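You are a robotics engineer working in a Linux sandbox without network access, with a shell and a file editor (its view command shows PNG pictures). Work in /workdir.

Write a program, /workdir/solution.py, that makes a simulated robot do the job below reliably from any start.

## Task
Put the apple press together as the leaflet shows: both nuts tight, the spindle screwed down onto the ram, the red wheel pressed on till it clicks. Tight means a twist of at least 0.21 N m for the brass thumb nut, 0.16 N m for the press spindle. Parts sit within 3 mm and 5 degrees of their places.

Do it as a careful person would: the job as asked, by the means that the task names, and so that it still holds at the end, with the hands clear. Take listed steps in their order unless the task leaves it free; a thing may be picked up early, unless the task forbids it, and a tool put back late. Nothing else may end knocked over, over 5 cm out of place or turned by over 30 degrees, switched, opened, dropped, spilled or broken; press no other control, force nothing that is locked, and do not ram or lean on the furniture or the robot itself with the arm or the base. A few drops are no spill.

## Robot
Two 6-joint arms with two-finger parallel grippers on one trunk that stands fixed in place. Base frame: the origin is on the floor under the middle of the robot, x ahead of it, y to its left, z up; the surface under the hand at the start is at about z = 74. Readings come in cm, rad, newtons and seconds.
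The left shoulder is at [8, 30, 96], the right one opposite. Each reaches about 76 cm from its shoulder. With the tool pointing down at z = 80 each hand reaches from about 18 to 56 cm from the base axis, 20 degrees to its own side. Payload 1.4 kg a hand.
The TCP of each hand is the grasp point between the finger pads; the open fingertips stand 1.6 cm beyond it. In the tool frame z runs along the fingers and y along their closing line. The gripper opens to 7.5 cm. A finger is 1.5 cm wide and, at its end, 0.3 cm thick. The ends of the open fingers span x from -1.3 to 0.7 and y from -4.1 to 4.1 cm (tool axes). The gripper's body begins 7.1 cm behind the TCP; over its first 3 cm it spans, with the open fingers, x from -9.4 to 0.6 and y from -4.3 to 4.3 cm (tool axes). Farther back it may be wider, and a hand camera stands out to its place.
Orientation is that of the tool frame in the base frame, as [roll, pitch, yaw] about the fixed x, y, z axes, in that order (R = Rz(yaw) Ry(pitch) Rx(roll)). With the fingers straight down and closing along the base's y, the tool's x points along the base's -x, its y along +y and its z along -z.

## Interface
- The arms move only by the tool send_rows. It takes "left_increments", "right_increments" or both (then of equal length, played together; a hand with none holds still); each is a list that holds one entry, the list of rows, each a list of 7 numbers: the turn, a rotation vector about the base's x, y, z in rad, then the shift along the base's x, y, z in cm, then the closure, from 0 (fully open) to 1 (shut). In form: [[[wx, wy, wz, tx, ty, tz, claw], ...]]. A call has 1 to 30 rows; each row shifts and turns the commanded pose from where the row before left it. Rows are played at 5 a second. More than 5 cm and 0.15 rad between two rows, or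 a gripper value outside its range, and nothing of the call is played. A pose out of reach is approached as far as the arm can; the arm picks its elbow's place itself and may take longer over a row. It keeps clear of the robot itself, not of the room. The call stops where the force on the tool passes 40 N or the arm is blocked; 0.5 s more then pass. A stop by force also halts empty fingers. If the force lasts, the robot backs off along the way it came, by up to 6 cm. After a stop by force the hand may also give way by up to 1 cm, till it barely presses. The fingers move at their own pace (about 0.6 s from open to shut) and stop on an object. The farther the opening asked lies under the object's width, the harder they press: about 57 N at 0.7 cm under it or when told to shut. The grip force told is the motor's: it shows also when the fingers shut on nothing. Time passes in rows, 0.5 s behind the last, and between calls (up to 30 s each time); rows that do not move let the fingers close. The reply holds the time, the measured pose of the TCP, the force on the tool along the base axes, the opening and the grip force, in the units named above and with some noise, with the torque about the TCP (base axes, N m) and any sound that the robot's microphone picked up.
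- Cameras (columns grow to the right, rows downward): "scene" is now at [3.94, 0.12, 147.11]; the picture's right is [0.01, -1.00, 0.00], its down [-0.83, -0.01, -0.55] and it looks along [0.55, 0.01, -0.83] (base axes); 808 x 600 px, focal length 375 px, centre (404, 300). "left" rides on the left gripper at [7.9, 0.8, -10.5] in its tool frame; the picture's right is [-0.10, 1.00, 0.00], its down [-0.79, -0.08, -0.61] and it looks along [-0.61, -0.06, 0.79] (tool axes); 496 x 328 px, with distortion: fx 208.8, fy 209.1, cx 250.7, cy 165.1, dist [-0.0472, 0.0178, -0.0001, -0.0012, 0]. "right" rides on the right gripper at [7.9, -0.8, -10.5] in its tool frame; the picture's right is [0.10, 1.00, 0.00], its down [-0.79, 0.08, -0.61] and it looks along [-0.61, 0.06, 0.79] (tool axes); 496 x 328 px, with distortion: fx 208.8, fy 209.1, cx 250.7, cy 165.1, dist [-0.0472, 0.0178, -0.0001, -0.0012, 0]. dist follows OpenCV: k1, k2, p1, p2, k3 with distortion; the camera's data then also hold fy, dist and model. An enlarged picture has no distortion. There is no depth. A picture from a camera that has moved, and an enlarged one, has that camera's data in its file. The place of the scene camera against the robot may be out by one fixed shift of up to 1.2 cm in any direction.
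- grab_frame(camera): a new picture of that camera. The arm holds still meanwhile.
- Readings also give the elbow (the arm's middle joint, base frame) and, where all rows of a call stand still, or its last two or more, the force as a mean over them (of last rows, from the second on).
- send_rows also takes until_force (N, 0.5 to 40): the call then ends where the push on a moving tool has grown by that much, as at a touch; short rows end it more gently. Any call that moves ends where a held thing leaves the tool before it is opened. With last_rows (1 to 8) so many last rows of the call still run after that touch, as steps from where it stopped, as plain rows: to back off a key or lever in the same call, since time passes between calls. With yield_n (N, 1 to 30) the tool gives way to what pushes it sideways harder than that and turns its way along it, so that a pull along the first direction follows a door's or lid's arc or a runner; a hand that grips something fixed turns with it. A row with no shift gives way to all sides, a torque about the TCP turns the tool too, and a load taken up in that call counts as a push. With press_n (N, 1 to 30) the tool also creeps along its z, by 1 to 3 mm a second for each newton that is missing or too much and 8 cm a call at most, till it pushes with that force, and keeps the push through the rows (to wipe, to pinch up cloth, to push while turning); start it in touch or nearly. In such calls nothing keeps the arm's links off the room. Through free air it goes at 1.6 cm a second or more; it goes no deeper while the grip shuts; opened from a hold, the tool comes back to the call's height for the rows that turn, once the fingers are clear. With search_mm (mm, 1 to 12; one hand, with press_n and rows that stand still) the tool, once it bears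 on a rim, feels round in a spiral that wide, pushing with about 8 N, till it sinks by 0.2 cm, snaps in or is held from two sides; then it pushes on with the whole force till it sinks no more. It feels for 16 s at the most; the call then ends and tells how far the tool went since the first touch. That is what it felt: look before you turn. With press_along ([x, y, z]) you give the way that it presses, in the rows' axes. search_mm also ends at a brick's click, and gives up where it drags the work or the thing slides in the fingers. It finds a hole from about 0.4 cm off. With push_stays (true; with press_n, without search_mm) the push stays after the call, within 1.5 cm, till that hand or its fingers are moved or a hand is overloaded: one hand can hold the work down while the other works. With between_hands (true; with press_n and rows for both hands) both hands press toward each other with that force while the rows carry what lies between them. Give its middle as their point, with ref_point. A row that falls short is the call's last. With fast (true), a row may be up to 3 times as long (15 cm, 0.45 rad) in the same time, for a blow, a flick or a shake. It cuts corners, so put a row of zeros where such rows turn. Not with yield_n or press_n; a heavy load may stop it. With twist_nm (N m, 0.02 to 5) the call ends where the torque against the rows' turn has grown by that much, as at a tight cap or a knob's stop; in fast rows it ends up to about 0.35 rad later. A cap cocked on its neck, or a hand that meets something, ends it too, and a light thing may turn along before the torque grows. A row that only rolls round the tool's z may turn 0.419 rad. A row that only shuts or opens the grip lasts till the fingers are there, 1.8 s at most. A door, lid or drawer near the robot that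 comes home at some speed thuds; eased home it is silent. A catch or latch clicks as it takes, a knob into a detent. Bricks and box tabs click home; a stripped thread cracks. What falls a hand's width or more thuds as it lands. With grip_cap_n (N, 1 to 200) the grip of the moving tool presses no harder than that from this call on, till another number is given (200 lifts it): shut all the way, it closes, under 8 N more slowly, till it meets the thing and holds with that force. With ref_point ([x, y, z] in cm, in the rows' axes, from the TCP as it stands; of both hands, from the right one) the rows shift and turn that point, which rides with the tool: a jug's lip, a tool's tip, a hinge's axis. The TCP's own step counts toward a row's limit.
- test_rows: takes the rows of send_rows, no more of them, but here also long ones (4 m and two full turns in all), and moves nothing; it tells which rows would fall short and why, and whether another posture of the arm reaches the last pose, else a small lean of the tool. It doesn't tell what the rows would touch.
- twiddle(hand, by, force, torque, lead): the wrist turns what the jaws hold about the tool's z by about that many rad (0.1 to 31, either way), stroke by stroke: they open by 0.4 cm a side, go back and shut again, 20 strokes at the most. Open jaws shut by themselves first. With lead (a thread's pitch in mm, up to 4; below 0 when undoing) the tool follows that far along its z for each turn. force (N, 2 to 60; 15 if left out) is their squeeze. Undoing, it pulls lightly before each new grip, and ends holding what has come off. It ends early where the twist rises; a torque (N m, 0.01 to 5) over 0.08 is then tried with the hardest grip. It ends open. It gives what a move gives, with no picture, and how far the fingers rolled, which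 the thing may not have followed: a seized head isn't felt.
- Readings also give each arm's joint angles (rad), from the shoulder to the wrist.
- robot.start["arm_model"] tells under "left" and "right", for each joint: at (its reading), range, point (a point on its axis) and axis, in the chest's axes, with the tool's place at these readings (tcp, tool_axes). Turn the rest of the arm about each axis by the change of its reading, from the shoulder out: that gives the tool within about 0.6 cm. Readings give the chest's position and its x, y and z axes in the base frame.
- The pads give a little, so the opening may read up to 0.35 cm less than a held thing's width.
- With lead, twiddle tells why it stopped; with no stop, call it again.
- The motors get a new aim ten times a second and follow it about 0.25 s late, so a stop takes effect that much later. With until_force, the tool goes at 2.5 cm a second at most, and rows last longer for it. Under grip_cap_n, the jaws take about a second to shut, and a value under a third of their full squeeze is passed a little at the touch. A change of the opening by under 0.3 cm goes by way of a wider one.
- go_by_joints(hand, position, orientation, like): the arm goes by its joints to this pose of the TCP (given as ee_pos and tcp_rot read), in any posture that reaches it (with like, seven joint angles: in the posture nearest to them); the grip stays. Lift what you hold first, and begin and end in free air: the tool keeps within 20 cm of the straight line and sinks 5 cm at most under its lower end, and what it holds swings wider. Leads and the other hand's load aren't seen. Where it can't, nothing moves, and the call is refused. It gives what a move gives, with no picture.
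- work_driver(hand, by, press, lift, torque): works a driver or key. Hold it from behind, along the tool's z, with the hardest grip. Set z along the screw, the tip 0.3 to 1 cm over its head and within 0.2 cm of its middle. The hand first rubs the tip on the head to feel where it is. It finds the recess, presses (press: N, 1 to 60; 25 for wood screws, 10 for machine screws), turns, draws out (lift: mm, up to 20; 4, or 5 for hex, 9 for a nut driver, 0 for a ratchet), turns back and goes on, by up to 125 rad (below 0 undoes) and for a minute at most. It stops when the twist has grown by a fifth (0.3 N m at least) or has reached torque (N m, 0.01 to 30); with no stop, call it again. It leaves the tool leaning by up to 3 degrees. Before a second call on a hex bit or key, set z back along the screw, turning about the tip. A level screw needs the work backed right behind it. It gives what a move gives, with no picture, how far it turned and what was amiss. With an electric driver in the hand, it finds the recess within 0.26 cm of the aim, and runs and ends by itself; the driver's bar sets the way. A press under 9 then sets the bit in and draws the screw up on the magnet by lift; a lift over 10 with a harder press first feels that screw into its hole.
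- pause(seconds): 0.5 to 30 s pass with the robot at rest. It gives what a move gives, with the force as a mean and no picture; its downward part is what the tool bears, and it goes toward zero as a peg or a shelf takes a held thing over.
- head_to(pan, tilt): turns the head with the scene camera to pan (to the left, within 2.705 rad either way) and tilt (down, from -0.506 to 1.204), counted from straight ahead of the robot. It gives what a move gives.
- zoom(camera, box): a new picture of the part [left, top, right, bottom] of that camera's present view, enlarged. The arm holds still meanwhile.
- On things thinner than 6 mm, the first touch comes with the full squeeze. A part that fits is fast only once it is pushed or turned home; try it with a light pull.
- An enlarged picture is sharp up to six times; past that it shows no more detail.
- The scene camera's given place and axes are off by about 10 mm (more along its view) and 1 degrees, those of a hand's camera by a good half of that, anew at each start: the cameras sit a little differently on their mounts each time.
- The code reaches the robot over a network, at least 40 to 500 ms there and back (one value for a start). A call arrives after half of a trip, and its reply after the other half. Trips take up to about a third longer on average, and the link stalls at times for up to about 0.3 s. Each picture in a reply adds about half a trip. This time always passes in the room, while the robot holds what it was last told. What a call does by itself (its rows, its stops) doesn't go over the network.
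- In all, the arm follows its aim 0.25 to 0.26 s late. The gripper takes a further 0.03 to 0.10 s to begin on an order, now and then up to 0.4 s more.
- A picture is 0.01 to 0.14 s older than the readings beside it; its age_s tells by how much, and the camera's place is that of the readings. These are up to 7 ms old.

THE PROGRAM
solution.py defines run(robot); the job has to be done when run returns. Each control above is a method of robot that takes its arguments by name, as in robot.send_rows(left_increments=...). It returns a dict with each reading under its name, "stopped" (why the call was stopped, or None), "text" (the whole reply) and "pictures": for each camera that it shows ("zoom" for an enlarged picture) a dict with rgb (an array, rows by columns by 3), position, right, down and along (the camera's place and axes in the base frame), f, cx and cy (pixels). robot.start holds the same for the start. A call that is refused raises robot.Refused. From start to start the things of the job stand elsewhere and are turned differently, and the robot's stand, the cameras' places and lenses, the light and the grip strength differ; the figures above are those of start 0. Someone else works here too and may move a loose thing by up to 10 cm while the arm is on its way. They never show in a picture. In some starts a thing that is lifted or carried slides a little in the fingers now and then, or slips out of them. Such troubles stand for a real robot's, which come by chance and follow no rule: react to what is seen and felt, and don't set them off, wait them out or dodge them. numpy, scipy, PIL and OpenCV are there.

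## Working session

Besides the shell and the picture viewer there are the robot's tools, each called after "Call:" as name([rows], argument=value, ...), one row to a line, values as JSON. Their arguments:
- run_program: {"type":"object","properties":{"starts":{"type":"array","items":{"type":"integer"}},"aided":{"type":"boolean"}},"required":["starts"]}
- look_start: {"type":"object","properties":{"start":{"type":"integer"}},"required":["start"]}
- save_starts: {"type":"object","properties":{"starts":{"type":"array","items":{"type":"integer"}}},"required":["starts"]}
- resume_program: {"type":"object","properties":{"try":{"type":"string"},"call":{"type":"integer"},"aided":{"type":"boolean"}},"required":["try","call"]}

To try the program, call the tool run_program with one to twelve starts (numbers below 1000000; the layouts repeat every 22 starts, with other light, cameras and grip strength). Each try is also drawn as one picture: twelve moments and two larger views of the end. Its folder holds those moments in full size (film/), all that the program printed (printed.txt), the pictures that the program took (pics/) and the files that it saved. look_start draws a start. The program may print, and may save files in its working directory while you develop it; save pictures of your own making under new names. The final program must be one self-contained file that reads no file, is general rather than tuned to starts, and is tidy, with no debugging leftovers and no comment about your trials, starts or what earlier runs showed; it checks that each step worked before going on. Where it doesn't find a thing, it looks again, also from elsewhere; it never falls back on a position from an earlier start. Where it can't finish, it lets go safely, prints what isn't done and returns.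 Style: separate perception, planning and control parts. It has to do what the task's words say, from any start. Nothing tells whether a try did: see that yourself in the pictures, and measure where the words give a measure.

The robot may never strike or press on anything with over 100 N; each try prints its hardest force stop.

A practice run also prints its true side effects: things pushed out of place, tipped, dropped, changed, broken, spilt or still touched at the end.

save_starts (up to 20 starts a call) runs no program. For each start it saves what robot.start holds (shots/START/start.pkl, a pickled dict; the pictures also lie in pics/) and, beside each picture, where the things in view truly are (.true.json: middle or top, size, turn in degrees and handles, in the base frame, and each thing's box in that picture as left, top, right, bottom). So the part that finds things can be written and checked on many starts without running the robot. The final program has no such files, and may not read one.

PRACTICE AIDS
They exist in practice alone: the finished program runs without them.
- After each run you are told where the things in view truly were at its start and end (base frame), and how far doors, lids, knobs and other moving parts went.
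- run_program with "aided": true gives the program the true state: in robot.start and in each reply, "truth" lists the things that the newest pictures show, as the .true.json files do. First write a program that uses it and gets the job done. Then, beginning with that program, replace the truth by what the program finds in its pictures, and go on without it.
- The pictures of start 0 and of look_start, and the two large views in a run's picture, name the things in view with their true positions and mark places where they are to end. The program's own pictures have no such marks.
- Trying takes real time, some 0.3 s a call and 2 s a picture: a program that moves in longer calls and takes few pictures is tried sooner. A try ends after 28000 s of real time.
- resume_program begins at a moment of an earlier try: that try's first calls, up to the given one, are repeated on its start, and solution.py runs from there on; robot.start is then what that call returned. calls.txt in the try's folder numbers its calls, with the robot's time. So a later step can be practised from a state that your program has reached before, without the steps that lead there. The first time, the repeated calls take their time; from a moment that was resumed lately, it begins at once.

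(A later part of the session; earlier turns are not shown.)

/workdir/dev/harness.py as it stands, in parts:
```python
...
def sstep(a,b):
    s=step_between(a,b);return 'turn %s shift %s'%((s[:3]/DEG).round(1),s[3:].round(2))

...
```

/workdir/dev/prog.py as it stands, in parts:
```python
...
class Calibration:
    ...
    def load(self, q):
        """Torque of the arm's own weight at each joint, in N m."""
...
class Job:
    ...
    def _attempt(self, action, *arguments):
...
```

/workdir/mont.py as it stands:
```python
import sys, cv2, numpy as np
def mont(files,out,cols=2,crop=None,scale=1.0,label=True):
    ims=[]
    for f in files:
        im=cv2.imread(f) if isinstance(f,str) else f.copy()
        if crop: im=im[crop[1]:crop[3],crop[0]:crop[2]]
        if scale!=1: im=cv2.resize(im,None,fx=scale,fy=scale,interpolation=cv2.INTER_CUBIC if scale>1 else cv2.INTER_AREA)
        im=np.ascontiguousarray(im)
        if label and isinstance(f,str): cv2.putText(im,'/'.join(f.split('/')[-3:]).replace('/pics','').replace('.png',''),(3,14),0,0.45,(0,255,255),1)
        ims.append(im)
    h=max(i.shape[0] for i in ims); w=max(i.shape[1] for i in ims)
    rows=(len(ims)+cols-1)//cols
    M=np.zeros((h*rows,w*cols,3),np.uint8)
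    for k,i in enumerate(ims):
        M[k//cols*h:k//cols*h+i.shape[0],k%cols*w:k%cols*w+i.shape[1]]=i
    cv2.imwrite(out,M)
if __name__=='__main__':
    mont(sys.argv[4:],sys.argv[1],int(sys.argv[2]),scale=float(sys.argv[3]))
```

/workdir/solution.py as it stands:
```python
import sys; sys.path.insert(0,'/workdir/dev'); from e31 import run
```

```bash
cd /workdir; for s in 4 13; do echo "=== $s"; sed -n '/READY/,$p' runs/050_start$s/log.txt | cut -c1-200 | head -70; done
```

```text
=== 4
READY True call 39 t 77 missing []
   press [51.2  0.3 74. ] 0
   leaflet [73.  10.6 74.4] 0
   rack [38.9 27.4 74. ] 0
   beam [ 33.8 -34.   74. ] 86
   ram [ 48.4 -49.1  74. ] 0
   block [ 42.5 -31.7  74. ] -1
   wheel [ 52.6 -23.7  74. ] 0
   black hoop [61.6 36.5 74. ] 109
   flanged hoop [37. -2. 74.] 79
   nut [ 61.7 -41.5  74. ] 0
   nut [ 73.5 -14.4  74. ] 0
   spindle [ 46.3 -37.1  74. ] -10
== STEP 1 stave call 39 t 77 real 09:43:19
PLAN stave right w 2.4 lean -70 pinch [0.  0.  8.2] early 0.0 -0.3/-0.1 from [33.6 21.1 74.6] to [ 76.4 -13.7  74.6] rake
   reach 0 turn [-0.4 -0.2 -0.4] shift [ 0.07 -0.15  0.03] F [-0.5 -6.  -0.6] w 3.6
 fix 8 r ok rack 0.93/143 stave 0.96/108 | hand turn [-0.6  0.   0.1] shift [ 0.03  0.17 -0.08] | turn [-0.   0.  -0.2] shift [0.04 0.03 0.  ] 0.2s
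   reach 0 turn [ 0.3 -0.2 -0.6] shift [ 0.09 -0.26  0.09] F [-0.5 -6.  -0.6] w 3.6
   reach 3 turn [-0.2  0.1  0.2] shift [-0.   -0.02 -0.11] F [0.7 3.5 0.8] w 3.6
   closed 2.31 2.4
   reach 0 turn [-0.1 -0.   0.2] shift [-0.05  0.17  0.05] F [-12.5  -4.1   0.7] w 2.28
 fix 10 r ok nut 1.00/49 stave 0.96/128 | hand turn [0.1 0.  0. ] shift [ 0.02  0.08 -0.02] | turn [ 0.1  0.3 -0.1] shift [-0.03 -0.05  0.01] 0.1s
   reach 0 turn [ 0.  -0.4  0.3] shift [-0.15  0.08 -0.03] F [-12.5  -4.1   0.7] w 2.28
   reach 1 turn [-0.  -0.2 -0.1] shift [-0.01  0.14 -0.21] F [8.  1.8 0.5] w 2.28
   reach 1 turn [ 0.  -0.  -0.2] shift [ 0.06 -0.09  0.16] F [-0.4  2.   1.9] w 2.28
 fix 12 r ok rack 0.94/174 stave 0.83/121 | hand turn [-0. -0.  0.] shift [-0.06  0.   -0.03] | turn [ 0.2 -0.1 -0.1] shift [ 0.01 -0.05 -0.02] 0.2s
 fix 14 r ok rack 0.93/163 stave 0.86/130 | hand turn [-0.1 -0.  -0. ] shift [ 0.03 -0.03 -0.02] | turn [ 0.2  0.2 -0.1] shift [ 0.   -0.05 -0.03] 0.2s
   before dip [ 0.03 -0.03] [ 0.22  0.23 -0.01] h 0.95
   after dip [0.12 0.17 1.28] [ 1.83 -0.34  0.15]
   lowered [-0.02 -0.02 -0.01] [ 0.25  0.28 -0.01]
 fix 16 r ok rack 0.91/143 stave 0.97/129 | hand turn [-0.1  0.1 -0. ] shift [-0.01  0.1  -0.01] | turn [-0.4  0.   2.2] shift [-0.05  0.08  0.02] 0.2s
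   INSPECT stave [-0.37  0.03  2.18] [-0.05  0.08  0.02]
== STEP 2 stave call 74 t 171 real 09:44:28
 panorama 18
PLAN stave left w 2.4 lean -50 pinch [0.  0.  8.2] early 0 -0.3/-0.4 from [33.6 21.1 74.6] to [56.8  0.2 78. ] seat
   reach 0 turn [-0.1 -0.2 -0.1] shift [ 0.04 -0.04 -0.13] F [0.5 0.7 1. ] w 3.63
 fix 18 l ok rack 0.98/217 stave 0.94/132 | hand turn [-0.3 -0.4 -0.1] shift [-0.07  0.02 -0.12] | turn [-0.   0.  -1.1] shift [-0.02  0.11  0.  ] 0.2s
   reach 0 turn [ 0.2  0.2 -1. ] shift [ 0.09  0.05 -0.01] F [0.5 0.7 1. ] w 3.63
   reach 3 turn [-0.  -0.3  0. ] shift [ 0.15 -0.06  0.16] F [0.6 0.  1.4] w 3.63
   closed 2.31 2.4
   reach 1 turn [-0.2 -0.2 -0. ] shift [-0.03  0.01  0.24] F [-6.3  6.5 -4.9] w 2.31
 fix 20 l ok press 0.93/733 stave 0.91/96 | hand turn [ 0.1  0.2 -0.1] shift [-0.01  0.09 -0.04] | turn [-0.2 -0.4  0.2] shift [-0.09  0.03 -0.04] 0.2s
   room [0.42 0.45] [3. 3.]
   reach 1 turn [-0.1 -0.   0.3] shift [ 0.17 -0.06  0.07] F [-6.1  4.6  0.4] w 2.31
 fix 22 l ok press 0.94/1360 stave 0.86/80 | hand turn [-0.  -0.  -0.2] shift [-0.1  -0.09  0.02] | turn [-0.1 -0.  -0. ] shift [-0.01  0.01  0.01] 0.3s
   room [0.42 0.45] [3. 3.]
   reach 2 turn [-0.3 -0.3  0. ] shift [ 0.14 -0.18  0.17] F [-1.1  1.1  1. ] w 2.31
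 fix 24 l ok press 0.94/1341 stave 0.89/85 | hand turn [ 0.   0.1 -0.1] shift [-0.04 -0.02 -0.11] | turn [-0.1 -0.1  0. ] shift [-0.    0.02 -0.01] 0.2s
 fix 26 l ok press 0.94/1343 stave 0.84/78 | hand turn [-0.   0.  -0.1] shift [-0.03 -0.04 -0.08] | turn [-0.1  0.3 -0. ] shift [ 0.01  0.   -0.01] 0.3s
   before dip [-0.04  0.03] [0.19 0.02 0.01] h 0.68
   after dip [-0.07 -0.03  1.05] [-0.63 -0.92 -0.13]
   lowered [-0.1  -0.06  0.02] [-0.01  0.15  0.03]
 fix 28 l ok press 0.93/1627 stave 1.00/121 | hand turn [ 0.1  0.1 -0.2] shift [-0.09 -0.02 -0.03] | turn [-0.1 -1.1  0.4] shift [ 0.03  0.01 -0.  ] 0.2s
   INSPECT stave [-0.15 -1.1   0.41] [ 0.03  0.01 -0.  ]
 panorama 30
   press [51.2  0.3 74. ] 0
   leaflet [73.  10.6 74.4] 0
   rack [38.9 27.4 74. ] 0
   beam [ 33.8 -34.   74. ] 86
   ram [ 48.4 -49.1  74. ] 0
   block [ 42.5 -31.7  74. ] -1
   wheel [ 52.6 -23.7  74. ] 0
   black hoop [61.6 36.5 74. ] 109
   flanged hoop [37. -2. 74.] 79
   nut [ 61.7 -41.5  74. ] 0
   nut [ 68.8 -15.6  74. ] 0
   spindle [ 46.3 -37.1  74. ] -15
END call 121 t 241
=== 13
READY True call 37 t 70 missing []
   press [52.3  0.1 74. ] 0
   leaflet [73.3 -2.1 74.4] 0
   rack [39.8 27.1 74. ] 180
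   beam [ 31.8 -27.2  74. ] 91
   ram [ 42.5 -18.7  74. ] 0
   block [ 43.7 -32.   74. ] 0
   wheel [ 55.5 -44.9  74. ] 0
   black hoop [58.2 26.6 74. ] 176
   flanged hoop [ 62. -23.  74.] 98
   nut [ 76.5 -30.1  74. ] 0
   nut [ 37.8 -37.9  74. ] 0
   spindle [32.7 -3.  74. ] 43
== STEP 1 stave call 37 t 70 real 09:43:15
PLAN stave right w 2.4 lean -70 pinch [0.  0.  8.2] early 0.0 -0.3/-0.3 from [34.5 20.8 74.6] to [ 79.4 -30.1  74.6] rake
   reach 0 turn [-0.8 -0.1 -0.1] shift [ 0.13 -0.05  0.06] F [ 0.9  5.9 -0.3] w 3.57
 fix 8 r ok rack 0.98/179 stave 0.92/95 | hand turn [-0.3 -0.2  0.2] shift [-0.14  0.05 -0.29] | turn [-0.  -0.  -0.4] shift [-0.01 -0.    0.  ] 0.2s
   reach 2 turn [ 0.2 -0.1  0. ] shift [ 0.08 -0.01  0.12] F [-0.1 -2.6  0.6] w 3.57
   reach 1 turn [ 0.1 -0.1 -0.1] shift [ 0.03  0.04 -0.08] F [-0.8 -1.7  2.1] w 3.57
   closed 2.32 2.4
   reach 0 turn [-0.1 -0.2  0. ] shift [0.08 0.15 0.22] F [-13.8  -0.8   1.1] w 2.29
 fix 10 r ok flanged hoop 1.00/16 stave 0.89/126 | hand turn [ 0.1  0.1 -0. ] shift [ 0.04  0.09 -0.05] | turn [0.  0.3 0.2] shift [-0.18  0.01 -0.17] 0.1s
   reach 0 turn [-0.4 -0.6  0.1] shift [0.1  0.07 0.04] F [-13.8  -0.8   1.1] w 2.29
   reach 1 turn [-0.2 -0.1  0.2] shift [ 0.07  0.13 -0.08] F [ 8.1  1.  -0.2] w 2.29
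   reach 1 turn [ 0.7 -0.2 -0.1] shift [0.11 0.08 0.15] F [-0.9  1.3  1.9] w 2.29
 fix 12 r ok rack 0.99/209 stave 0.78/121 | hand turn [-0.1 -0.1  0. ] shift [ 0.05 -0.04 -0.03] | turn [0.1 1.6 0.1] shift [ 0.    0.   -0.15] 0.2s
 fix 14 r ok rack 0.99/179 stave 0.74/116 | hand turn [ 0. -0. -0.] shift [ 0.02 -0.06  0.  ] | turn [ 0.3 -0.6  0.1] shift [ 0.04 -0.02  0.01] 0.2s
   before dip [ 0.03 -0.05] [ 0.32 -0.61 -0.17] h 1.73
   after dip [0.04 0.18 1.13] [ 2.74 -1.24 -0.03]
   lowered [-0.22  0.23 -0.11] [0.61 0.66 0.37]
 fix 16 r ok rack 0.98/183 stave 0.97/78 | hand turn [-0.   0.1  0.2] shift [-0.1   0.06 -0.03] | turn [0.  0.1 0.1] shift [ 0.03 -0.09 -0.  ] 0.2s
   INSPECT stave [0.02 0.06 0.14] [ 0.03 -0.09 -0.  ]
== STEP 2 stave call 81 t 188 real 09:44:41
 panorama 18
PLAN stave left w 2.4 lean -50 pinch [0.  0.  8.2] early 0 -0.3/-0.5 from [34.5 20.8 74.6] to [57.9  0.1 78. ] seat
   reach 0 turn [ 0.3  0.2 -0.2] shift [-0.02 -0.08 -0.28] F [-0.9 -0.1 -0.7] w 3.62
 fix 18 l ok rack 0.98/256 stave 0.97/146 | hand turn [-0.3 -0.3 -0. ] shift [-0.04 -0.09  0.03] | turn [ 0.   0.  -1.2] shift [ 0.09 -0.1   0.  ] 0.2s
   reach 2 turn [-0.3 -0.6  0.3] shift [0.14 0.04 0.29] F [-1.3  0.4  1.6] w 3.62
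   reach 4 turn [-0.2 -0.3  0. ] shift [ 0.11 -0.08  0.18] F [-0.1  0.   2.5] w 3.62
   closed 2.32 2.4
   reach 0 turn [-0.   0.2 -0.1] shift [-0.06 -0.05 -0.14] F [-2.2  1.6 -0.7] w 2.32
 fix 20 l ok press 0.98/513 stave 0.90/110 | hand turn [ 0.1  0.1 -0. ] shift [-0.1  -0.01 -0.09] | turn [ 0.2  0.1 -0.2] shift [ 0.01 -0.06 -0.15] 0.1s
   room [0.39 0.41] [3. 3.]
   reach 1 turn [-0.3 -0.2  0.2] shift [0.1  0.02 0.1 ] F [-4.   4.   0.1] w 2.32
 fix 22 l ok press 0.95/1118 stave 0.82/89 | hand turn [ 0.   0.1 -0. ] shift [ 0.02 -0.   -0.02] | turn [ 0.2 -0.3 -0.4] shift [-0.01 -0.07  0.01] 0.2s
   room [0.38 0.41] [3. 3.]
   reach 2 turn [-0.3 -0.3  0. ] shift [ 0.08 -0.15  0.29] F [ 0.7 -1.1  0.7] w 2.32
 fix 24 l ok press 0.94/1286 stave 0.86/91 | hand turn [-0.   0.  -0.1] shift [-0.09 -0.13 -0.02] | turn [ 0.3 -0.4 -0.5] shift [-0.02 -0.08  0.02] 0.2s
 fix 26 l ok press 0.94/1267 stave 0.86/98 | hand turn [ 0.  0. -0.] shift [-0.01 -0.   -0.  ] | turn [ 0.2  0.6 -0.4] shift [ 0.   -0.07 -0.04] 0.3s
   before dip [ 0.05 -0.02] [-0.33 -0.3  -0.06] h 0.60
   after dip [ 0.06 -0.02  1.1 ] [-0.99 -1.22 -0.12]
   lowered [0.01 0.08 0.03] [-0.42 -0.13  0.45]
 fix 28 l ok press 0.95/1518 stave 0.99/126 | hand turn [0.  0.1 0. ] shift [ 0.    0.03 -0.02] | turn [ 0.1 -1.2  0.2] shift [ 0.03 -0.02  0.01] 0.2s
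   INSPECT stave [ 0.07 -1.16  0.21] [ 0.03 -0.02  0.01]
 panorama 30
   press [52.3  0.1 74. ] 0
   leaflet [73.3 -2.1 74.4] 0
   rack [39.8 27.1 74. ] 180
   beam [ 31.8 -27.2  74. ] 91
   ram [ 42.5 -18.7  74. ] 0
   block [ 43.7 -32.   74. ] 0
   wheel [ 55.5 -44.9  74. ] 0
   black hoop [58.2 26.6 74. ] 176
   flanged hoop [ 62. -23.  74.] 98
   nut [ 71.6 -30.   74. ] 0
   nut [ 37.8 -37.9  74. ] 0
   spindle [32.7 -3.  74. ] 43
END call 131 t 269
```

```bash
cd /workdir; sed -n '/READY/,$p' runs/050_start3/log.txt | cut -c1-200 | head -110
```

```text
READY True call 36 t 78 missing []
   press [52.1 -9.8 74. ] 0
   leaflet [71.3 -4.4 74.4] 2
   rack [39.6 17.2 74. ] 0
   beam [ 34.8 -32.6  74. ] 91
   ram [35.9 -1.  74. ] 0
   block [ 43.6 -41.9  74. ] 90
   wheel [ 75.3 -48.2  74. ] 0
   black hoop [58.4 19.6 74. ] 109
   flanged hoop [ 51.6 -32.2  74. ] 170
   nut [ 34.1 -54.6  74. ] 0
   nut [ 60.2 -54.8  74. ] 0
   spindle [ 40.  -15.2  74. ] 15
== STEP 1 stave call 36 t 78 real 09:43:22
PLAN stave right w 2.4 lean -70 pinch [0.  0.  8.2] early 0.0 -0.3/-0.0 from [34.4 10.9 74.6] to [ 78.1 -48.9  75.4] rake
   reach 5 turn [0.5 0.5 0.8] shift [-0.42  0.38 -1.17] F [-0.9  0.9  1.8] w 3.55
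 fix 8 r ok rack 0.99/142 stave 1.00/116 | hand turn [-0.1 -0.3  0.2] shift [-0.23  0.16 -0.37] | turn [-0.  -0.   2.2] shift [-0.03  0.03  0.  ] 0.2s
   reach 5 turn [-0.3  0.1  0.3] shift [-0.25  0.07 -1.27] F [-0.4  1.7  0.9] w 3.55
   reach 5 turn [-0.5 -0.   0.3] shift [-0.24 -0.04 -1.74] F [ 0.4  1.6 -3.4] w 3.55
   closed 2.29 2.4
   reach 5 turn [-3.6  0.   0.4] shift [-0.09 -0.85 -1.55] F [-6.4  1.5 -0.1] w 2.28
 fix 10 r ok wheel 0.97/168 stave 0.94/193 | hand turn [ 0.3  0.3 -0.1] shift [-0.08  0.06 -0.31] | turn [-0.1 -0.1  0.2] shift [ 0.08 -0.01 -0.25] 0.1s
   reach 5 turn [-3.5 -0.3  0.7] shift [ 0.01 -0.74 -1.09] F [-10.3   2.2  -0.3] w 2.28
   reach 5 turn [-3.3  0.2  0.6] shift [-0.06 -0.83 -1.95] F [-3.3  0.5  0.1] w 2.28
   reach 5 turn [-2.4  0.6  0.2] shift [-0.38 -0.83 -2.9 ] F [-0.5 -1.8  1.2] w 2.27
 fix 12 r ok rack 0.80/94 stave 0.98/81 | hand turn [-0.1  0.1 -0. ] shift [ 0.04 -0.   -0.06] | turn [ 0.1  0.2 -0.3] shift [-0.08 -0.06  0.07] 0.2s
 fix 14 r ok rack 0.00/0 stave 0.97/72 | hand turn [0. 0. 0.] shift [0. 0. 0.] | turn [ 0.   1.2 -0.1] shift [ 0.06 -0.04 -0.16] 0.1s
   before dip [-1.17 -4.63] [ 3.59 -4.1  -0.16] h 25.54
   reach 5 turn [-6.1  1.6  0.1] shift [-0.48 -1.48 -0.93] F [ 0.2 -1.2  2.7] w 2.27
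 fix 16 r ok rack 0.76/168 stave 0.93/64 | hand turn [-0.2 -0.2 -0.1] shift [ 0.07 -0.08  0.02] | turn [ 0.1 -0.4 -0.3] shift [-0.04 -0.06  0.09] 0.2s
   reach 5 turn [-5.7  1.5 -0.1] shift [-0.46 -1.39 -0.92] F [-0.3  1.2  1.7] w 2.27
 fix 18 r ok rack 0.78/168 stave 0.92/57 | hand turn [-0.  -0.1 -0. ] shift [ 0.09 -0.06  0.  ] | turn [ 0.   0.  -0.2] shift [-0.   -0.06 -0.  ] 0.2s
   reach 5 turn [-6.1  1.7  0. ] shift [-0.52 -1.52 -0.99] F [ 0.1 -1.5  1.4] w 2.27
 fix 20 r ok rack 0.78/167 stave 0.89/55 | hand turn [-0. -0. -0.] shift [ 0.01 -0.02 -0.01] | turn [ 0.  -0.4 -0.2] shift [-0.02 -0.04  0.06] 0.2s
 fix 22 r ok rack 0.87/170 stave 0.95/79 | hand turn [-0.1  0.1  0.2] shift [-0.06 -0.06 -0.03] | turn [-0.   0.4 -0.1] shift [ 0.04 -0.03 -0.08] 0.2s
   before dip [-0.04 -0.27] [-3.07 -1.15  0.01] h -0.61
   reach 5 turn [-4.8  1.7  0.2] shift [-0.56 -1.16 -0.9 ] F [0.7 0.5 2.4] w 2.27
 fix 24 r ok rack 0.83/164 stave 0.94/65 | hand turn [-0.1 -0.  -0.2] shift [ 0.08 -0.02 -0.01] | turn [ 0.  -0.  -0.2] shift [-0.01 -0.05  0.02] 0.2s
   reach 5 turn [-4.9  1.4  0.1] shift [-0.52 -1.12 -0.71] F [0.3 1.  1.5] w 2.27
 fix 26 r ok rack 0.83/170 stave 0.93/66 | hand turn [ 0.   0.  -0.1] shift [ 0.04 -0.01  0.01] | turn [ 0.   0.2 -0.2] shift [ 0.02 -0.06 -0.04] 0.2s
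   reach 5 turn [-4.7  1.3  0. ] shift [-0.48 -1.12 -0.72] F [0.1 1.3 2.4] w 2.27
 fix 28 r ok rack 0.83/170 stave 0.96/68 | hand turn [-0.  0. -0.] shift [-0.01  0.01 -0.  ] | turn [ 0.   0.3 -0.3] shift [ 0.02 -0.07 -0.05] 0.2s
 fix 30 r ok rack 0.87/176 stave 0.95/78 | hand turn [-0.1  0.  -0.3] shift [0.05 0.07 0.01] | turn [ 0.1  0.6 -0.3] shift [-0.1  -0.07 -0.17] 0.2s
   before dip [-0.06 -0.35] [-2.08 -0.88  0.03] h 0.02
   reach 5 turn [-5.7  1.6 -0.1] shift [-0.54 -1.35 -0.96] F [-0.5 -1.3  0.6] w 2.27
 fix 32 r ok rack 0.79/169 stave 0.90/54 | hand turn [ 0.  -0.   0.1] shift [-0.01 -0.    0.04] | turn [ 0.  -0.9 -0.2] shift [ 0.05 -0.06  0.24] 0.2s
   reach 5 turn [-5.7  1.7 -0.1] shift [-0.45 -1.42 -0.89] F [-0.7  1.3  1.7] w 2.27
 fix 34 r ok rack 0.80/167 stave 0.92/57 | hand turn [ 0.  -0.  -0.1] shift [ 0.06 -0.01 -0.01] | turn [ 0.  -0.4 -0.2] shift [-0.01 -0.05  0.04] 0.2s
   reach 5 turn [-5.3  1.4 -0. ] shift [-0.47 -1.36 -0.84] F [-0.2  0.5  0.8] w 2.27
 fix 36 r ok rack 0.80/161 stave 0.95/59 | hand turn [-0.1 -0.  -0. ] shift [-0.04 -0.01 -0.06] | turn [ 0.1 -0.1 -0.3] shift [-0.   -0.06  0.01] 0.2s
 fix 38 r ok rack 0.88/174 stave 0.98/81 | hand turn [-0.1  0.1  0.1] shift [ 0.01 -0.04  0.07] | turn [-0.   0.2 -0.1] shift [ 0.04 -0.04 -0.07] 0.2s
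   before dip [-0.31 -0.14] [-2.33  0.59  0.24] h -0.01
   reach 5 turn [-4.7  1.9  0.4] shift [-0.65 -1.15 -0.93] F [ 0.8 -1.   2.1] w 2.27
 fix 40 r ok rack 0.80/163 stave 0.93/64 | hand turn [-0.  -0.  -0.1] shift [ 0.07 -0.04  0.  ] | turn [ 0.   0.1 -0.2] shift [-0.01 -0.05  0.02] 0.2s
   reach 5 turn [-4.9  1.6  0.3] shift [-0.56 -1.14 -0.8 ] F [-0.4 -0.1  1.6] w 2.27
 fix 42 r ok rack 0.79/171 stave 0.90/64 | hand turn [-0.  0. -0.] shift [ 0.03 -0.03 -0.03] | turn [ 0.   0.3 -0.2] shift [-0.01 -0.06 -0.01] 0.2s
   reach 5 turn [-4.7  1.5  0.2] shift [-0.52 -1.11 -0.64] F [-0.1  0.3  1.9] w 2.27
 fix 44 r ok rack 0.80/176 stave 0.92/66 | hand turn [-0.  0. -0.] shift [ 0.   -0.02 -0.02] | turn [ 0.1 -0.7 -0.3] shift [-0.04 -0.06  0.11] 0.2s
 fix 46 r ok rack 0.85/189 stave 0.95/78 | hand turn [-0.   0.  -0.1] shift [-0.03 -0.01  0.  ] | turn [ 0.1  1.4 -0.3] shift [-0.04 -0.07 -0.34] 0.2s
   before dip [ 0.06 -0.81] [-2.63 -0.61 -0.37] h 0.31
   reach 5 turn [-9.   1.  -0.3] shift [-0.36 -2.22 -0.95] F [-0.7 -2.   1.9] w 2.27
 fix 48 r ok rack 0.83/177 stave 0.97/58 | hand turn [ 0.1  0.  -0.1] shift [ 0.   -0.01 -0.02] | turn [ 0.  -0.9 -0.3] shift [ 0.06 -0.07  0.26] 0.2s
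   reach 5 turn [-8.7  1.4 -0.1] shift [-0.33 -2.09 -0.97] F [-0.4  1.3  1.9] w 2.27
 fix 50 r ok rack 0.81/170 stave 0.97/59 | hand turn [-0.  -0.  -0.1] shift [ 0.08 -0.05  0.01] | turn [ 0.1 -0.3 -0.3] shift [-0.   -0.08  0.03] 0.2s
   reach 5 turn [-8.9  1.4  0.2] shift [-0.37 -2.07 -1.07] F [-0.9  1.2  2.1] w 2.27
 fix 52 r ok rack 0.83/168 stave 0.93/57 | hand turn [-0.  0. -0.] shift [-0.03  0.01 -0.02] | turn [ 0.1 -0.1 -0.3] shift [-0.01 -0.07  0.01] 0.2s
 fix 54 r ok rack 0.90/167 stave 0.92/76 | hand turn [-0.1  0.  -0. ] shift [ 0.03 -0.01 -0.02] | turn [ 0.1  0.7 -0.4] shift [ 0.   -0.1  -0.17] 0.2s
   before dip [-0.   -0.48] [-1.66  0.21 -0.17] h 0.60
   reach 5 turn [-8.2  1.6  0.2] shift [-0.43 -2.   -1.06] F [-0.6 -1.5  1. ] w 2.27
 fix 56 r ok rack 0.81/174 stave 0.97/59 | hand turn [-0.  0.  0.] shift [-0.   -0.01 -0.  ] | turn [ 0.  -0.4 -0.2] shift [ 0.   -0.07  0.15] 0.2s
   reach 5 turn [-8.8  1.6  0.1] shift [-0.36 -2.1  -1.01] F [-0.7  0.8  0.6] w 2.27
 fix 58 r ok rack 0.79/171 stave 0.92/56 | hand turn [-0. -0. -0.] shift [ 0.05 -0.05 -0.02] | turn [ 0.1 -0.4 -0.3] shift [-0.01 -0.06  0.05] 0.2s
   reach 5 turn [-8.8  1.6  0.3] shift [-0.44 -2.06 -0.99] F [0.3 0.4 0.5] w 2.27
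 fix 60 r ok rack 0.81/172 stave 0.95/58 | hand turn [-0.  -0.  -0.1] shift [ 0.02 -0.03 -0.  ] | turn [ 0.  -0.1 -0.2] shift [-0.01 -0.05  0.02] 0.2s
 fix 62 r ok rack 0.89/167 stave 0.92/77 | hand turn [ 0.  -0.  -0.1] shift [ 0.11 -0.07 -0.02] | turn [ 0.1  0.7 -0.3] shift [-0.19 -0.07 -0.21] 0.2s
   before dip [-0.02 -0.84] [-2.55 -0.44 -0.13] h 0.83
   reach 5 turn [-8.4  2.   0.2] shift [-0.46 -2.14 -1.21] F [0.3 1.8 1.6] w 2.27
 fix 64 r ok rack 0.82/174 stave 0.93/55 | hand turn [0.1 0.  0.2] shift [-0.1   0.02 -0.01] | turn [ 0.  -0.4 -0.2] shift [ 0.19 -0.06  0.17] 0.2s
   reach 5 turn [-8.7  1.7  0.1] shift [-0.33 -2.13 -0.98] F [-0.9  0.3  1.2] w 2.27
 fix 66 r ok rack 0.81/171 stave 0.95/58 | hand turn [-0.  -0.1 -0. ] shift [ 0.08 -0.09 -0.01] | turn [ 0.  -0.3 -0.2] shift [-0.   -0.05  0.03] 0.2s
   reach 5 turn [-9.1  1.9  0.3] shift [-0.43 -2.24 -1.23] F [-0.7  4.   1.4] w 2.27
 fix 68 r ok rack 0.86/172 stave 0.95/59 | hand turn [-0. -0.  0.] shift [ 0.   -0.01 -0.01] | turn [ 0.1  0.1 -0.3] shift [-0.   -0.06 -0.01] 0.2s
 fix 70 r ok rack 0.90/170 stave 0.98/81 | hand turn [-0.  0. -0.] shift [ 0.1  -0.06  0.05] | turn [ 0.1  0.6 -0.2] shift [ 0.03 -0.06 -0.1 ] 0.2s
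   before dip [-0.15 -0.21] [-0.94  0.68  0.07] h 0.49
   after dip [-1.19 -3.77 -0.13] [-8.64  2.85  0.47]
!! SETBACK ('the stave does not go into its place',) ['co', '_carry_out', 'place', 'enter']
Setback: the stave does not go into its place
== STEP 2 stave call 334 t 746 real 09:52:00
   reach 3 turn [ 0.5 -0.1 -0.1] shift [0.02 0.1  0.27] F [-0.1  3.3 -0.1] w 2.27
 fix 72 r ok rack 0.90/167 stave 0.91/73 | hand turn [0.1 0.  0.1] shift [-0.06  0.01  0.08] | turn [ 0.1 -0.6 -0.2] shift [-0.08 -0.03  0.13] 0.2s
 fix 74 r ok rack 0.90/168 stave 0.93/75 | hand turn [-0.   0.1  0.1] shift [ 0.01  0.04 -0.05] | turn [ 0.1 -0.4 -0.1] shift [-0.15 -0.02  0.01] 0.2s
   before dip [-0.06  0.01] [-0.06  0.56  0.04] h 0.50
   after dip [-0.01  0.12  1.36] [ 1.19  0.08 -0.  ]
   lowered [-0.09 -0.09 -0.06] [0.09 0.32 0.15]
 fix 76 r ok rack 0.97/136 stave 0.99/81 | hand turn [-0.   0.1 -0.1] shift [-0.03  0.05 -0.06] | turn [-0.1  1.5  0.8] shift [-0.2   0.02  0.09] 0.2s
   INSPECT stave [-0.09  1.48  0.76] [-0.2   0.02  0.09]
 panorama 78
  there? stave [34.4 15.1 74.6] ['0.65/75'] vis 0.75
  there? ram [35.9 -1.1 74. ] ['0.00/172'] vis 1.00
  there? wheel [ 70.6 -46.8  74. ] ['0.07/100'] vis 1.00
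  search ram (array([35.6, -8.5, 74. ]), 0, np.float32(1.965909), False)
  search wheel (array([ 75.3, -48.2,  74. ]), 0, np.float32(1.9548826), False)
PLAN stave right w 2.4 lean -40 pinch [0.  0.  8.2] early 0 -0.3/-0.1 from [44.8 10.9 74.6] to [54.9 -5.  78. ] seat
   reach 0 turn [-0.3  0.1 -0. ] shift [-0.05 -0.19  0.15] F [-2.9 -4.9 -1.2] w 3.57
 fix 78 r ok press 0.79/141 stave 0.98/96 | hand turn [0.4 0.1 0.1] shift [-0.03  0.03 -0.04] | turn [-0.  -0.   0.9] shift [-0.03 -0.01 -0.  ] 0.2s
   reach 0 turn [-0.7  0.1  0.8] shift [-0.   -0.18  0.14] F [-2.9 -4.9 -1.2] w 3.57
   reach 1 turn [ 0.2  0.1 -0. ] shift [-0.01  0.05  0.17] F [2.6 5.4 0.5] w 3.57
   closed 2.31 2.4
   reach 0 turn [ 0.4 -0.5  0.1] shift [-0.07  0.17  0.51] F [ 1.4 -0.2  2.5] w 2.31
 fix 80 r ok press 0.97/1061 stave 0.97/197 | hand turn [-0.   0.1  0. ] shift [-0.1  -0.05 -0.03] | turn [-0.5 -0.8 -0.1] shift [-0.3   0.04  0.1 ] 0.2s
```

```bash
cd /workdir; ls runs/050_start3 | head -30; sed -n '34,64p' runs/050_start3/calls.txt | cut -c1-260; cat dev/harness.py; sed -n 1,200p dev/e6.py
```

```text
calls.txt
end.pkl
film
film.png
log.txt
ov_000.jpg
ov_001.jpg
ov_002.jpg
ov_003.jpg
ov_004.jpg
ov_005.jpg
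ov_006.jpg
ov_007.jpg
ov_008.jpg
ov_009.jpg
ov_010.jpg
ov_011.jpg
ov_012.jpg
ov_013.jpg
ov_014.jpg
ov_015.jpg
ov_016.jpg
ov_017.jpg
ov_018.jpg
ov_019.jpg
ov_020.jpg
ov_021.jpg
ov_022.jpg
ov_023.jpg
ov_024.jpg
34 74.5 s zoom
35 78.2 s send_rows
36 78.4 s zoom
37 100.2 s zoom
38 111.7 s send_rows
39 118.5 s send_rows
40 120.5 s send_rows
41 121.5 s go_by_joints
42 122.4 s send_rows
43 123.4 s send_rows
44 126.4 s send_rows
45 129.5 s send_rows
46 132.5 s send_rows
47 132.7 s zoom
48 133.1 s zoom
49 134.5 s send_rows
50 135.9 s send_rows
51 138.9 s send_rows
52 141.9 s send_rows
53 144.9 s send_rows
54 147.4 s send_rows
55 148.8 s send_rows
56 151.8 s send_rows
57 154.9 s send_rows
58 155.9 s send_rows
59 157.1 s send_rows
60 159.7 s send_rows
61 166.6 s send_rows
62 169.2 s send_rows
63 171.2 s send_rows
64 172.6 s send_rows
import sys,pickle,os,time,importlib
sys.path.insert(0,'/workdir/dev');sys.path.insert(0,'/workdir')
import prog
from prog import *
from mont import mont
np.set_printoptions(precision=2,suppress=True,linewidth=170)
class Counted:
    def __init__(s,robot,n=0): s.r=robot;s.n=n;s.start=robot.start;s.Refused=robot.Refused;s.t=0
    def __getattr__(s,k):
        if k.startswith('__') or k in('r','n'): raise AttributeError(k)
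        f=getattr(s.r,k)
        def g(**kw):
            s.n+=1;r=f(**kw);s.t=r.get('time_s',s.t);return r
        return g
    def __reduce__(s): return (int,(s.n,))
def save(obj,name): pickle.dump(obj,open(name+'.pkl','wb'));print('checkpoint',name,'call',obj.rig.robot.n)
def load(path,robot):
    o=pickle.load(open(path,'rb'));o.rig.robot=Counted(robot,o.rig.robot);fresh(o);return o
def fresh(o):
    for p in o.world.parts+[o.world.table]: p.solids=SHAPES[p.kind]
    for a in o.rig.arms:
        a.hand.solids=palm_solids(a.side)
        for sign,f,c in zip((-1,1),a.fingers,a.carriages): f.solids=finger_solids(sign);c.solids=carriage_solids(sign,sign==a.side)
def draw(view,targets,bodies,scale=1,spacing=4):
    im=(255*np.clip(view.image[...,::-1],0,1)**.7).astype('uint8')
    im=cv2.resize(im,None,fx=scale,fy=scale,interpolation=cv2.INTER_CUBIC)
    if not targets: return im
    e=Edges(view,targets,bodies,spacing)
    if len(e.pixels)==0: return im
    o,w=e.search(view,4,2); ok=((np.abs(o)<1.5)&(w>.12)).any(1)
    for p,k in zip(e.pixels,ok):
        q=(p+.5)*scale-.5
        cv2.circle(im,(int(round(q[0]*16)),int(round(q[1]*16))),8,(0,255,0) if k else (255,0,255),-1,cv2.LINE_AA,4)
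    return im
NP=[0]
def snap(view,targets,bodies,tag=''):
    im=draw(view,targets,bodies,1,7);cv2.putText(im,'%d %s'%(NP[0],tag),(3,14),0,.45,(0,255,255),1);cv2.imwrite('ov_%03d.jpg'%NP[0],im);NP[0]+=1
def tool(p,az,tilt,roll=0): return pose(p,rot(Z*az*DEG)@rot(Y*(np.pi-tilt*DEG))@rot(Z*roll*DEG))
def truth_world():
    cl,D,_,locs=pickle.load(open('/workdir/dev/cam1.pkl','rb'))
    w=World();kinds=['stave']*12+['black hoop','flanged hoop','ram','beam','rack','press','nut','nut','wheel','block','spindle']
    w.parts=[Part(k,l,cov=spread(1,.15)) for k,l in zip(kinds,locs)]
    w.screens=[Body('leaflet',[box(ROOM,(18,40),(-20,20),(0,27))],w.one('press').pose)]
    return w,cl
def sstep(a,b):
    s=step_between(a,b);return 'turn %s shift %s'%((s[:3]/DEG).round(1),s[3:].round(2))

import builtins
_log=[None]
def _print(*a,**k):
    if os.getcwd().startswith('/workdir/runs'):
        with open('log.txt','a') as f: builtins.print(*a,file=f)
    else: builtins.print(*a,**k)
print=_print;prog.print=_print
from harness import *
class J: pass
DUMP=[False]
def _gs(v):
    d=dict(v.__dict__);d['image']=cv2.imencode('.png',np.clip(v.image*255/v.camera.gain+.5,0,255).astype('uint8'))[1];d['gain']=v.camera.gain.copy();return d
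def _ss(v,d):
    v.__dict__.update(d)
    if 'gain' in d: v.image=(cv2.imdecode(d['image'],1)*d['gain']/255).astype(np.float32)
View.__getstate__=_gs;View.__setstate__=_ss
_fix=Sight.fix
def fix(self,arm,views,landmarks,loose=(),**k):
    if DUMP[0]: pickle.dump((self,arm,views,landmarks,loose),open('fx_%03d.pkl'%NP[0],'wb'))
    T=arm.pose;old=[b.local for b in loose];t=time.time()
    f=_fix(self,arm,views,landmarks,loose,**k)
    print(' fix',NP[0],arm.name[0],'ok' if f.good else 'BAD',' '.join('%s %.2f/%d'%(b.name,f.support[b],f.seen[b]) for b in list(landmarks)[:1]+list(loose)),'| hand',sstep(T,arm.pose),'|',*[sstep(o,b.local) for o,b in zip(old,loose)],'%.1fs'%(time.time()-t))
    for v in views: snap(v,list(landmarks)+list(loose),self.bodies(),'' if f.good else 'BAD')
    return f
Sight.fix=fix
def setup(robot):
    j=J();j.rig=Rig(Counted(robot));j.world=World();j.sight=Sight(j.rig,j.world);j.survey=Survey(j.sight);j.mover=Mover(j.sight);j.planner=Planner(j.rig,j.world)
    j.mover.clear_the_view();j.survey.first();print('missing',j.survey.missing());j.survey.clues=None
    for arm in j.rig.arms[::-1]:
        j.mover.calibrate(arm);print(arm.name,'gain',arm.camera.gain,sstep(arm.mount,arm.camera.local),'off',arm.calibration.state[:6]/DEG,'bias',arm.bias/DEG)
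    return j
def run(robot):
    j=setup(robot);save(j,'setup')
```

```bash
cd /workdir; cat > dev/e32.py <<'EOF'
from e22 import *
class Stop(BaseException): pass
def run(robot):
    j=load('/workdir/runs/050_start3/s01.pkl',robot)
    _t=Rig.take
    def take(self,reply):
        _t(self,reply);a=self.right
        print('CALL',self.robot.n,[l for l in reply['text'].splitlines() if not l.startswith(('left','right','chest','head','time'))],'read',(a.read/DEG).round(1),'aim',(a.aim/DEG).round(1),'joints',(np.array(a.joints)/DEG).round(1),sstep(a.reading,a.command))
        if self.robot.n>46: raise Stop
    Rig.take=take
    try: j._attempt(j._step)
    except Stop: pass
EOF
echo "import sys; sys.path.insert(0,'/workdir/dev'); from e32 import run" > solution.py; cat src/30_kinematics.py src/80_routes.py
```

```text
# =============================================================================
# Arm kinematics
# =============================================================================

class Chain:
    """Closed-form kinematics of one arm.

    The six angles are: azimuth, shoulder, elbow, wrist pitch, wrist yaw and
    roll, each counted the same way for both arms.
    """

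    SHOULDER_OUT, UPPER, FORE, FORE_BEND = 2.0, 26.4, 25.224, 0.2402
    WRIST, HAND, CRANK = 7.4, 16.63, 4.4

    def __init__(self, model, chest):
        self.origin = np.array([*model["point"][0][:2], model["point"][1][2]]) + chest
        azimuth_sign = np.sign(model["axis"][0][2])
        ranges = np.array(model["range"])[[0, 1, 3, 4, 5, 6]]
        ranges[0] = np.sort(ranges[0] * azimuth_sign)
        ranges[4] -= np.pi / 2
        self.low, self.high = ranges.T

    def frames(self, q):
        """Origins of the six joints and rotations of the links behind them."""
        q = np.asarray(q, float)

        def about(axis, angle):
            return rot(np.multiply.outer(angle, axis))

        r1 = about(Z, q[..., 0])
        r2 = r1 @ about(Y, q[..., 1])
        r3 = r2 @ about(Y, q[..., 2])
        r4 = r3 @ about(Y, q[..., 3])
        r5 = r4 @ about(-X, q[..., 4])
        r6 = r5 @ about(Z, q[..., 5])
        shoulder = self.origin + self.SHOULDER_OUT * r1[..., 0]
        elbow = shoulder + self.UPPER * r2[..., 2]
        wrist = elbow + r3 @ (self.FORE * np.array([-np.sin(self.FORE_BEND), 0, np.cos(self.FORE_BEND)]))
        flange = wrist + self.WRIST * r4[..., 2]
        origin = np.broadcast_to(self.origin, shoulder.shape)
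        return (origin, shoulder, elbow, wrist, flange, flange), (r1, r2, r3, r4, r5, r6)

    def forward(self, q):
        points, rotations = self.frames(q)
        tool = np.zeros(np.shape(q)[:-1] + (4, 4))
        tool[..., :3, :3] = rotations[5]
        tool[..., :3, 3] = points[5] + rotations[5] @ np.array([self.CRANK, 0, self.HAND])
        tool[..., 3, 3] = 1
        return tool

    def inverse(self, tool):
        """Angles for tool poses, and how far the elbow keeps from being stretched (below 0: out of reach)."""
        x, z = tool[..., :3, 0], tool[..., :3, 2]
        flange = tool[..., :3, 3] - self.CRANK * x - self.HAND * z - self.origin
        azimuth = np.arctan2(flange[..., 1], flange[..., 0])
        c, s = np.cos(azimuth), np.sin(azimuth)
        yaw = np.arcsin(np.clip(-s * z[..., 0] + c * z[..., 1], -1, 1))
        pitch = np.arctan2(c * z[..., 0] + s * z[..., 1], z[..., 2]) % (2 * np.pi)
        out = np.hypot(flange[..., 0], flange[..., 1]) - self.SHOULDER_OUT - self.WRIST * np.sin(pitch)
        up = flange[..., 2] - self.WRIST * np.cos(pitch)
        cosine = (out ** 2 + up ** 2 - self.UPPER ** 2 - self.FORE ** 2) / (2 * self.UPPER * self.FORE)
        bend = np.arccos(np.clip(cosine, -1, 1))
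        shoulder = np.arctan2(out, up) - np.arctan2(self.FORE * np.sin(bend), self.UPPER + self.FORE * np.cos(bend))
        elbow = bend + self.FORE_BEND
        x0 = np.stack([c * np.cos(pitch), s * np.cos(pitch), -np.sin(pitch)], -1)
        roll = np.arctan2(np.sum(np.cross(x0, x) * z, -1), np.sum(x0 * x, -1))
        q = np.stack([azimuth, shoulder, elbow, pitch - shoulder - elbow, yaw, roll], -1)
        return q, np.where(cosine < 1, 0.5 * (bend - 0.2), 0.9 - cosine)

    def margin(self, q):
        """How far joint angles keep from their limits."""
        return np.minimum(q - self.low, self.high - q).min(-1)

    def jacobian(self, q):
        """Turn and shift of the tool for a unit turn of each joint."""
        points, r = self.frames(q)
        axes = np.array([Z, r[1][:, 1], r[2][:, 1], r[3][:, 1], -r[4][:, 0], r[5][:, 2]])
        lever = self.forward(q)[:3, 3] - np.array(points)
        return np.hstack([axes, np.cross(axes, lever)]).T


# =============================================================================
# Planning: clearances and routes
# =============================================================================

LEVERS = np.array([60, 60, 45, 30, 24, 16])


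def carry(poses, points):
    """Points of a frame at each of many poses."""
    return np.einsum("nij,pj->npi", poses[:, :3, :3], points) + poses[:, None, :3, 3]


def link_spheres(arm, qs):
    """Centres and radii of spheres round an arm's links."""
    (shoulder, elbow, wrist, flange), rotation = arm.calibration.links(qs)
    motor = -4.0 * rotation[..., 0]
    centres = [flange, flange + motor, wrist, wrist + motor] + [wrist + (elbow - wrist) * k for k in (0.25, 0.5, 0.75, 1)] \
        + [elbow + (shoulder - elbow) * k for k in (0.3, 0.6)]
    return np.stack(centres, -2), np.array([4, 4, 4.2, 4.2, 4.5, 5.5, 6.5, 7, 6, 6])


def hand_spheres(arm, qs):
    """A few coarse spheres round a gripper."""
    points = np.array([(-0.5, 0, -0.5), (-4, 0, -7), (-4.4, 0, -13), CAMERA_BOX * (1, arm.side, 1), (3, 0, -12)])
    return carry(arm.calibration.forward(qs), points), np.array([4.5, 7.5, 4, 2.5, 3])


class Space:
    """What an arm, with what it holds, has to keep clear of."""

    WIDE = 3.0

    def __init__(self, arm, obstacles, width, load=None, other=None):
        self.arm, self.obstacles = arm, obstacles
        self.outline = gripper_outline(arm.side, round(width, 1))
        if load is not None:
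            self.outline += load
        self.other = None
        if other is not None:
            spheres = [link_spheres(other, other.q[None]), hand_spheres(other, other.q[None])]
            self.other = np.vstack([s[0][0] for s in spheres]), np.concatenate([s[1] for s in spheres])

    def gaps(self, qs, floor=0.0):
        """The clearance at each set of joint angles; the table counts as lower by floor."""
        arm = self.arm
        tools = arm.calibration.forward(qs)
        links, radii = link_spheres(arm, qs)
        points = carry(tools, self.outline.points)
        gaps = np.minimum(clearance(self.obstacles, points, self.outline.radii, self.WIDE),
                          clearance(self.obstacles, links, radii, self.WIDE))
        gaps = np.minimum(gaps, (points[..., 2] - self.outline.radii).min(1) - TABLE_TOP + floor)
        gaps = np.minimum(gaps, (links[..., 2] - radii).min(1) - TABLE_TOP)
        camera = carry(tools, (CAMERA_BOX * (1, arm.side, 1))[None])
        gaps = np.minimum(gaps, 3 * (np.linalg.norm(links[:, 4:] - camera, axis=-1) - (5, 5.5, 6, 6, 6, 6)).min(1))
        if self.other is not None:
            hand, hand_radii = hand_spheres(arm, qs)
            centres, radii = np.concatenate([links, hand], 1), np.concatenate([radii, hand_radii])
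            apart = np.linalg.norm(centres[:, :, None] - self.other[0], axis=-1) - radii[:, None] - self.other[1]
            gaps = np.minimum(gaps, apart.min((1, 2)))
        return gaps

    def route(self, start, goal):
        """Joint angles along a clear way, closer together where it is narrow; None if none is found."""
        ends = self.gaps(np.array([start, goal]))
        best, best_want = None, np.inf
        for number, vias in enumerate(self._detours(start, goal)):
            path = self._densify([start, *vias, goal])
            travel = np.cumsum(np.append(0, np.abs(np.diff(path, axis=0) * LEVERS).max(1)))
            away = np.array([travel, travel[-1] - travel])
            needed = np.minimum((ends[:, None] + 0.05 * np.maximum(away - 12, 0)).min(0) - 0.2, 0.7)
            liked = np.minimum((ends[:, None] + 0.15 * away).min(0) - 0.25, 2.2)
            if np.any(self.gaps(path[2::4]) < needed[2::4]):
                continue
            gaps = self.gaps(path)
            want = np.max(liked - gaps)
            if np.all(gaps >= needed) and want < best_want:
                best, best_want = self._pace(path, gaps), want
            if best_want <= 0.05 * number:
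                break
        return best

    def _detours(self, start, goal):
        calibration = self.arm.calibration
        yield []
        ends = calibration.forward(np.array([start, goal]))
        for rises in ((0, 5), (5, 0), (5, 5), (0, 11), (11, 0), (5, 11), (11, 5), (11, 11), (18, 11), (11, 18), (20, 20)):
            vias = [self._lifted(q, tool, rise) for q, tool, rise in zip((start, goal), ends, rises) if rise]
            yield vias
        random = np.random.default_rng(1)
        for _ in range(60):
            back = [shifted(tool, Z * random.uniform(0, 10) - tool[:3, 2] * random.uniform(0, 8)) for tool in ends]
            vias, margins = calibration.inverse(np.array(back))
            vias = [via if margin > 0 else q for via, margin, q in zip(vias, margins, (start, goal))]
            middle = (vias[0] + vias[1]) / 2 + random.normal((0, -0.3, -0.1, 0, 0, 0), 0.25)
            yield [vias[0], np.clip(middle, self.arm.chain.low + 0.1, self.arm.chain.high - 0.1), vias[1]]

    def _lifted(self, q, tool, rise):
        lifted, margin = self.arm.calibration.inverse(shifted(tool, Z * rise))
        return lifted if margin > 0.02 else q - np.array([0, rise / 50, 0, 0, 0, 0])

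    @staticmethod
    def _densify(corners):
        path = [corners[0]]
        for a, b in zip(corners, corners[1:]):
            path += list(np.linspace(a, b, int(np.abs((b - a) * LEVERS).max() / 1.2) + 2)[1:])

    @staticmethod
    def _pace(path, gaps):
        near = np.array([gaps[max(k - 3, 0):k + 4].min() for k in range(len(path))])
        kept, k = [], 0
        while k < len(path) - 1:
            k = min(k + (4 if near[k:k + 5].min() > 2.9 else 2 if near[k] > 1.2 else 1), len(path) - 1)
            kept.append(path[k])
        return kept
```

Call:
resume_program(try="050_start3", call=36)

```text
start 3: the program ran to its end; ended at 115 s after 13 calls; force stops 0; side effects: none; picture: runs/051_start3/film.png
truly, at the start (base frame, cm): oak stave middle [34.3, 23.3, 79.6], turned -90.0 degrees; oak stave middle [34.3, 19.1, 79.6], turned -90.0 degrees; oak stave middle [34.3, 14.9, 79.6], turned -90.0 degrees; oak stave middle [34.3, 10.7, 79.6], turned -90.0 degrees; oak stave middle [39.5, 23.3, 79.6], turned -90.0 degrees; oak stave middle [39.5, 19.1, 79.6], turned -90.0 degrees; oak stave middle [39.5, 14.9, 79.6], turned -90.0 degrees; oak stave middle [39.5, 10.7, 79.6], turned -90.0 degrees; oak stave middle [44.7, 23.3, 79.6], turned -90.0 degrees; oak stave middle [44.7, 19.1, 79.6], turned -90.0 degrees; oak stave middle [44.7, 14.9, 79.6], turned -90.0 degrees; oak stave middle [44.7, 10.7, 79.6], turned -90.0 degrees; black hoop middle [58.3, 19.4, 74.8], turned 109.0 degrees; flanged hoop middle [51.5, -32.4, 74.8], turned 170.0 degrees; pressing ram middle [35.8, -1.2, 78.9], turned -82.0 degrees; cross beam middle [34.7, -32.7, 75.6], turned -89.0 degrees
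truly, at the end (base frame, cm): oak stave middle [34.3, 23.3, 79.6], turned -90.0 degrees; oak stave middle [34.3, 19.1, 79.6], turned -90.0 degrees; oak stave middle [34.3, 14.9, 79.6], turned -90.0 degrees; oak stave middle [34.3, 10.7, 79.6], turned -90.0 degrees; oak stave middle [39.5, 23.3, 79.6], turned -90.0 degrees; oak stave middle [39.5, 19.1, 79.6], turned -90.0 degrees; oak stave middle [39.5, 14.9, 79.6], turned -90.0 degrees; oak stave middle [39.5, 10.7, 79.6], turned -90.0 degrees; oak stave middle [44.7, 23.3, 79.6], turned -90.0 degrees; oak stave middle [44.7, 19.1, 79.6], turned -90.0 degrees; oak stave middle [44.7, 14.9, 79.6], turned -90.0 degrees; oak stave middle [44.7, 10.7, 79.6], turned -90.0 degrees; black hoop middle [58.3, 19.4, 74.8], turned 109.0 degrees; flanged hoop middle [51.5, -32.4, 74.8], turned 170.0 degrees; pressing ram middle [35.4, -8.6, 78.9], turned -77.0 degrees; brass thumb nut middle [34.0, -54.8, 74.8], turned -97.0 degrees
```

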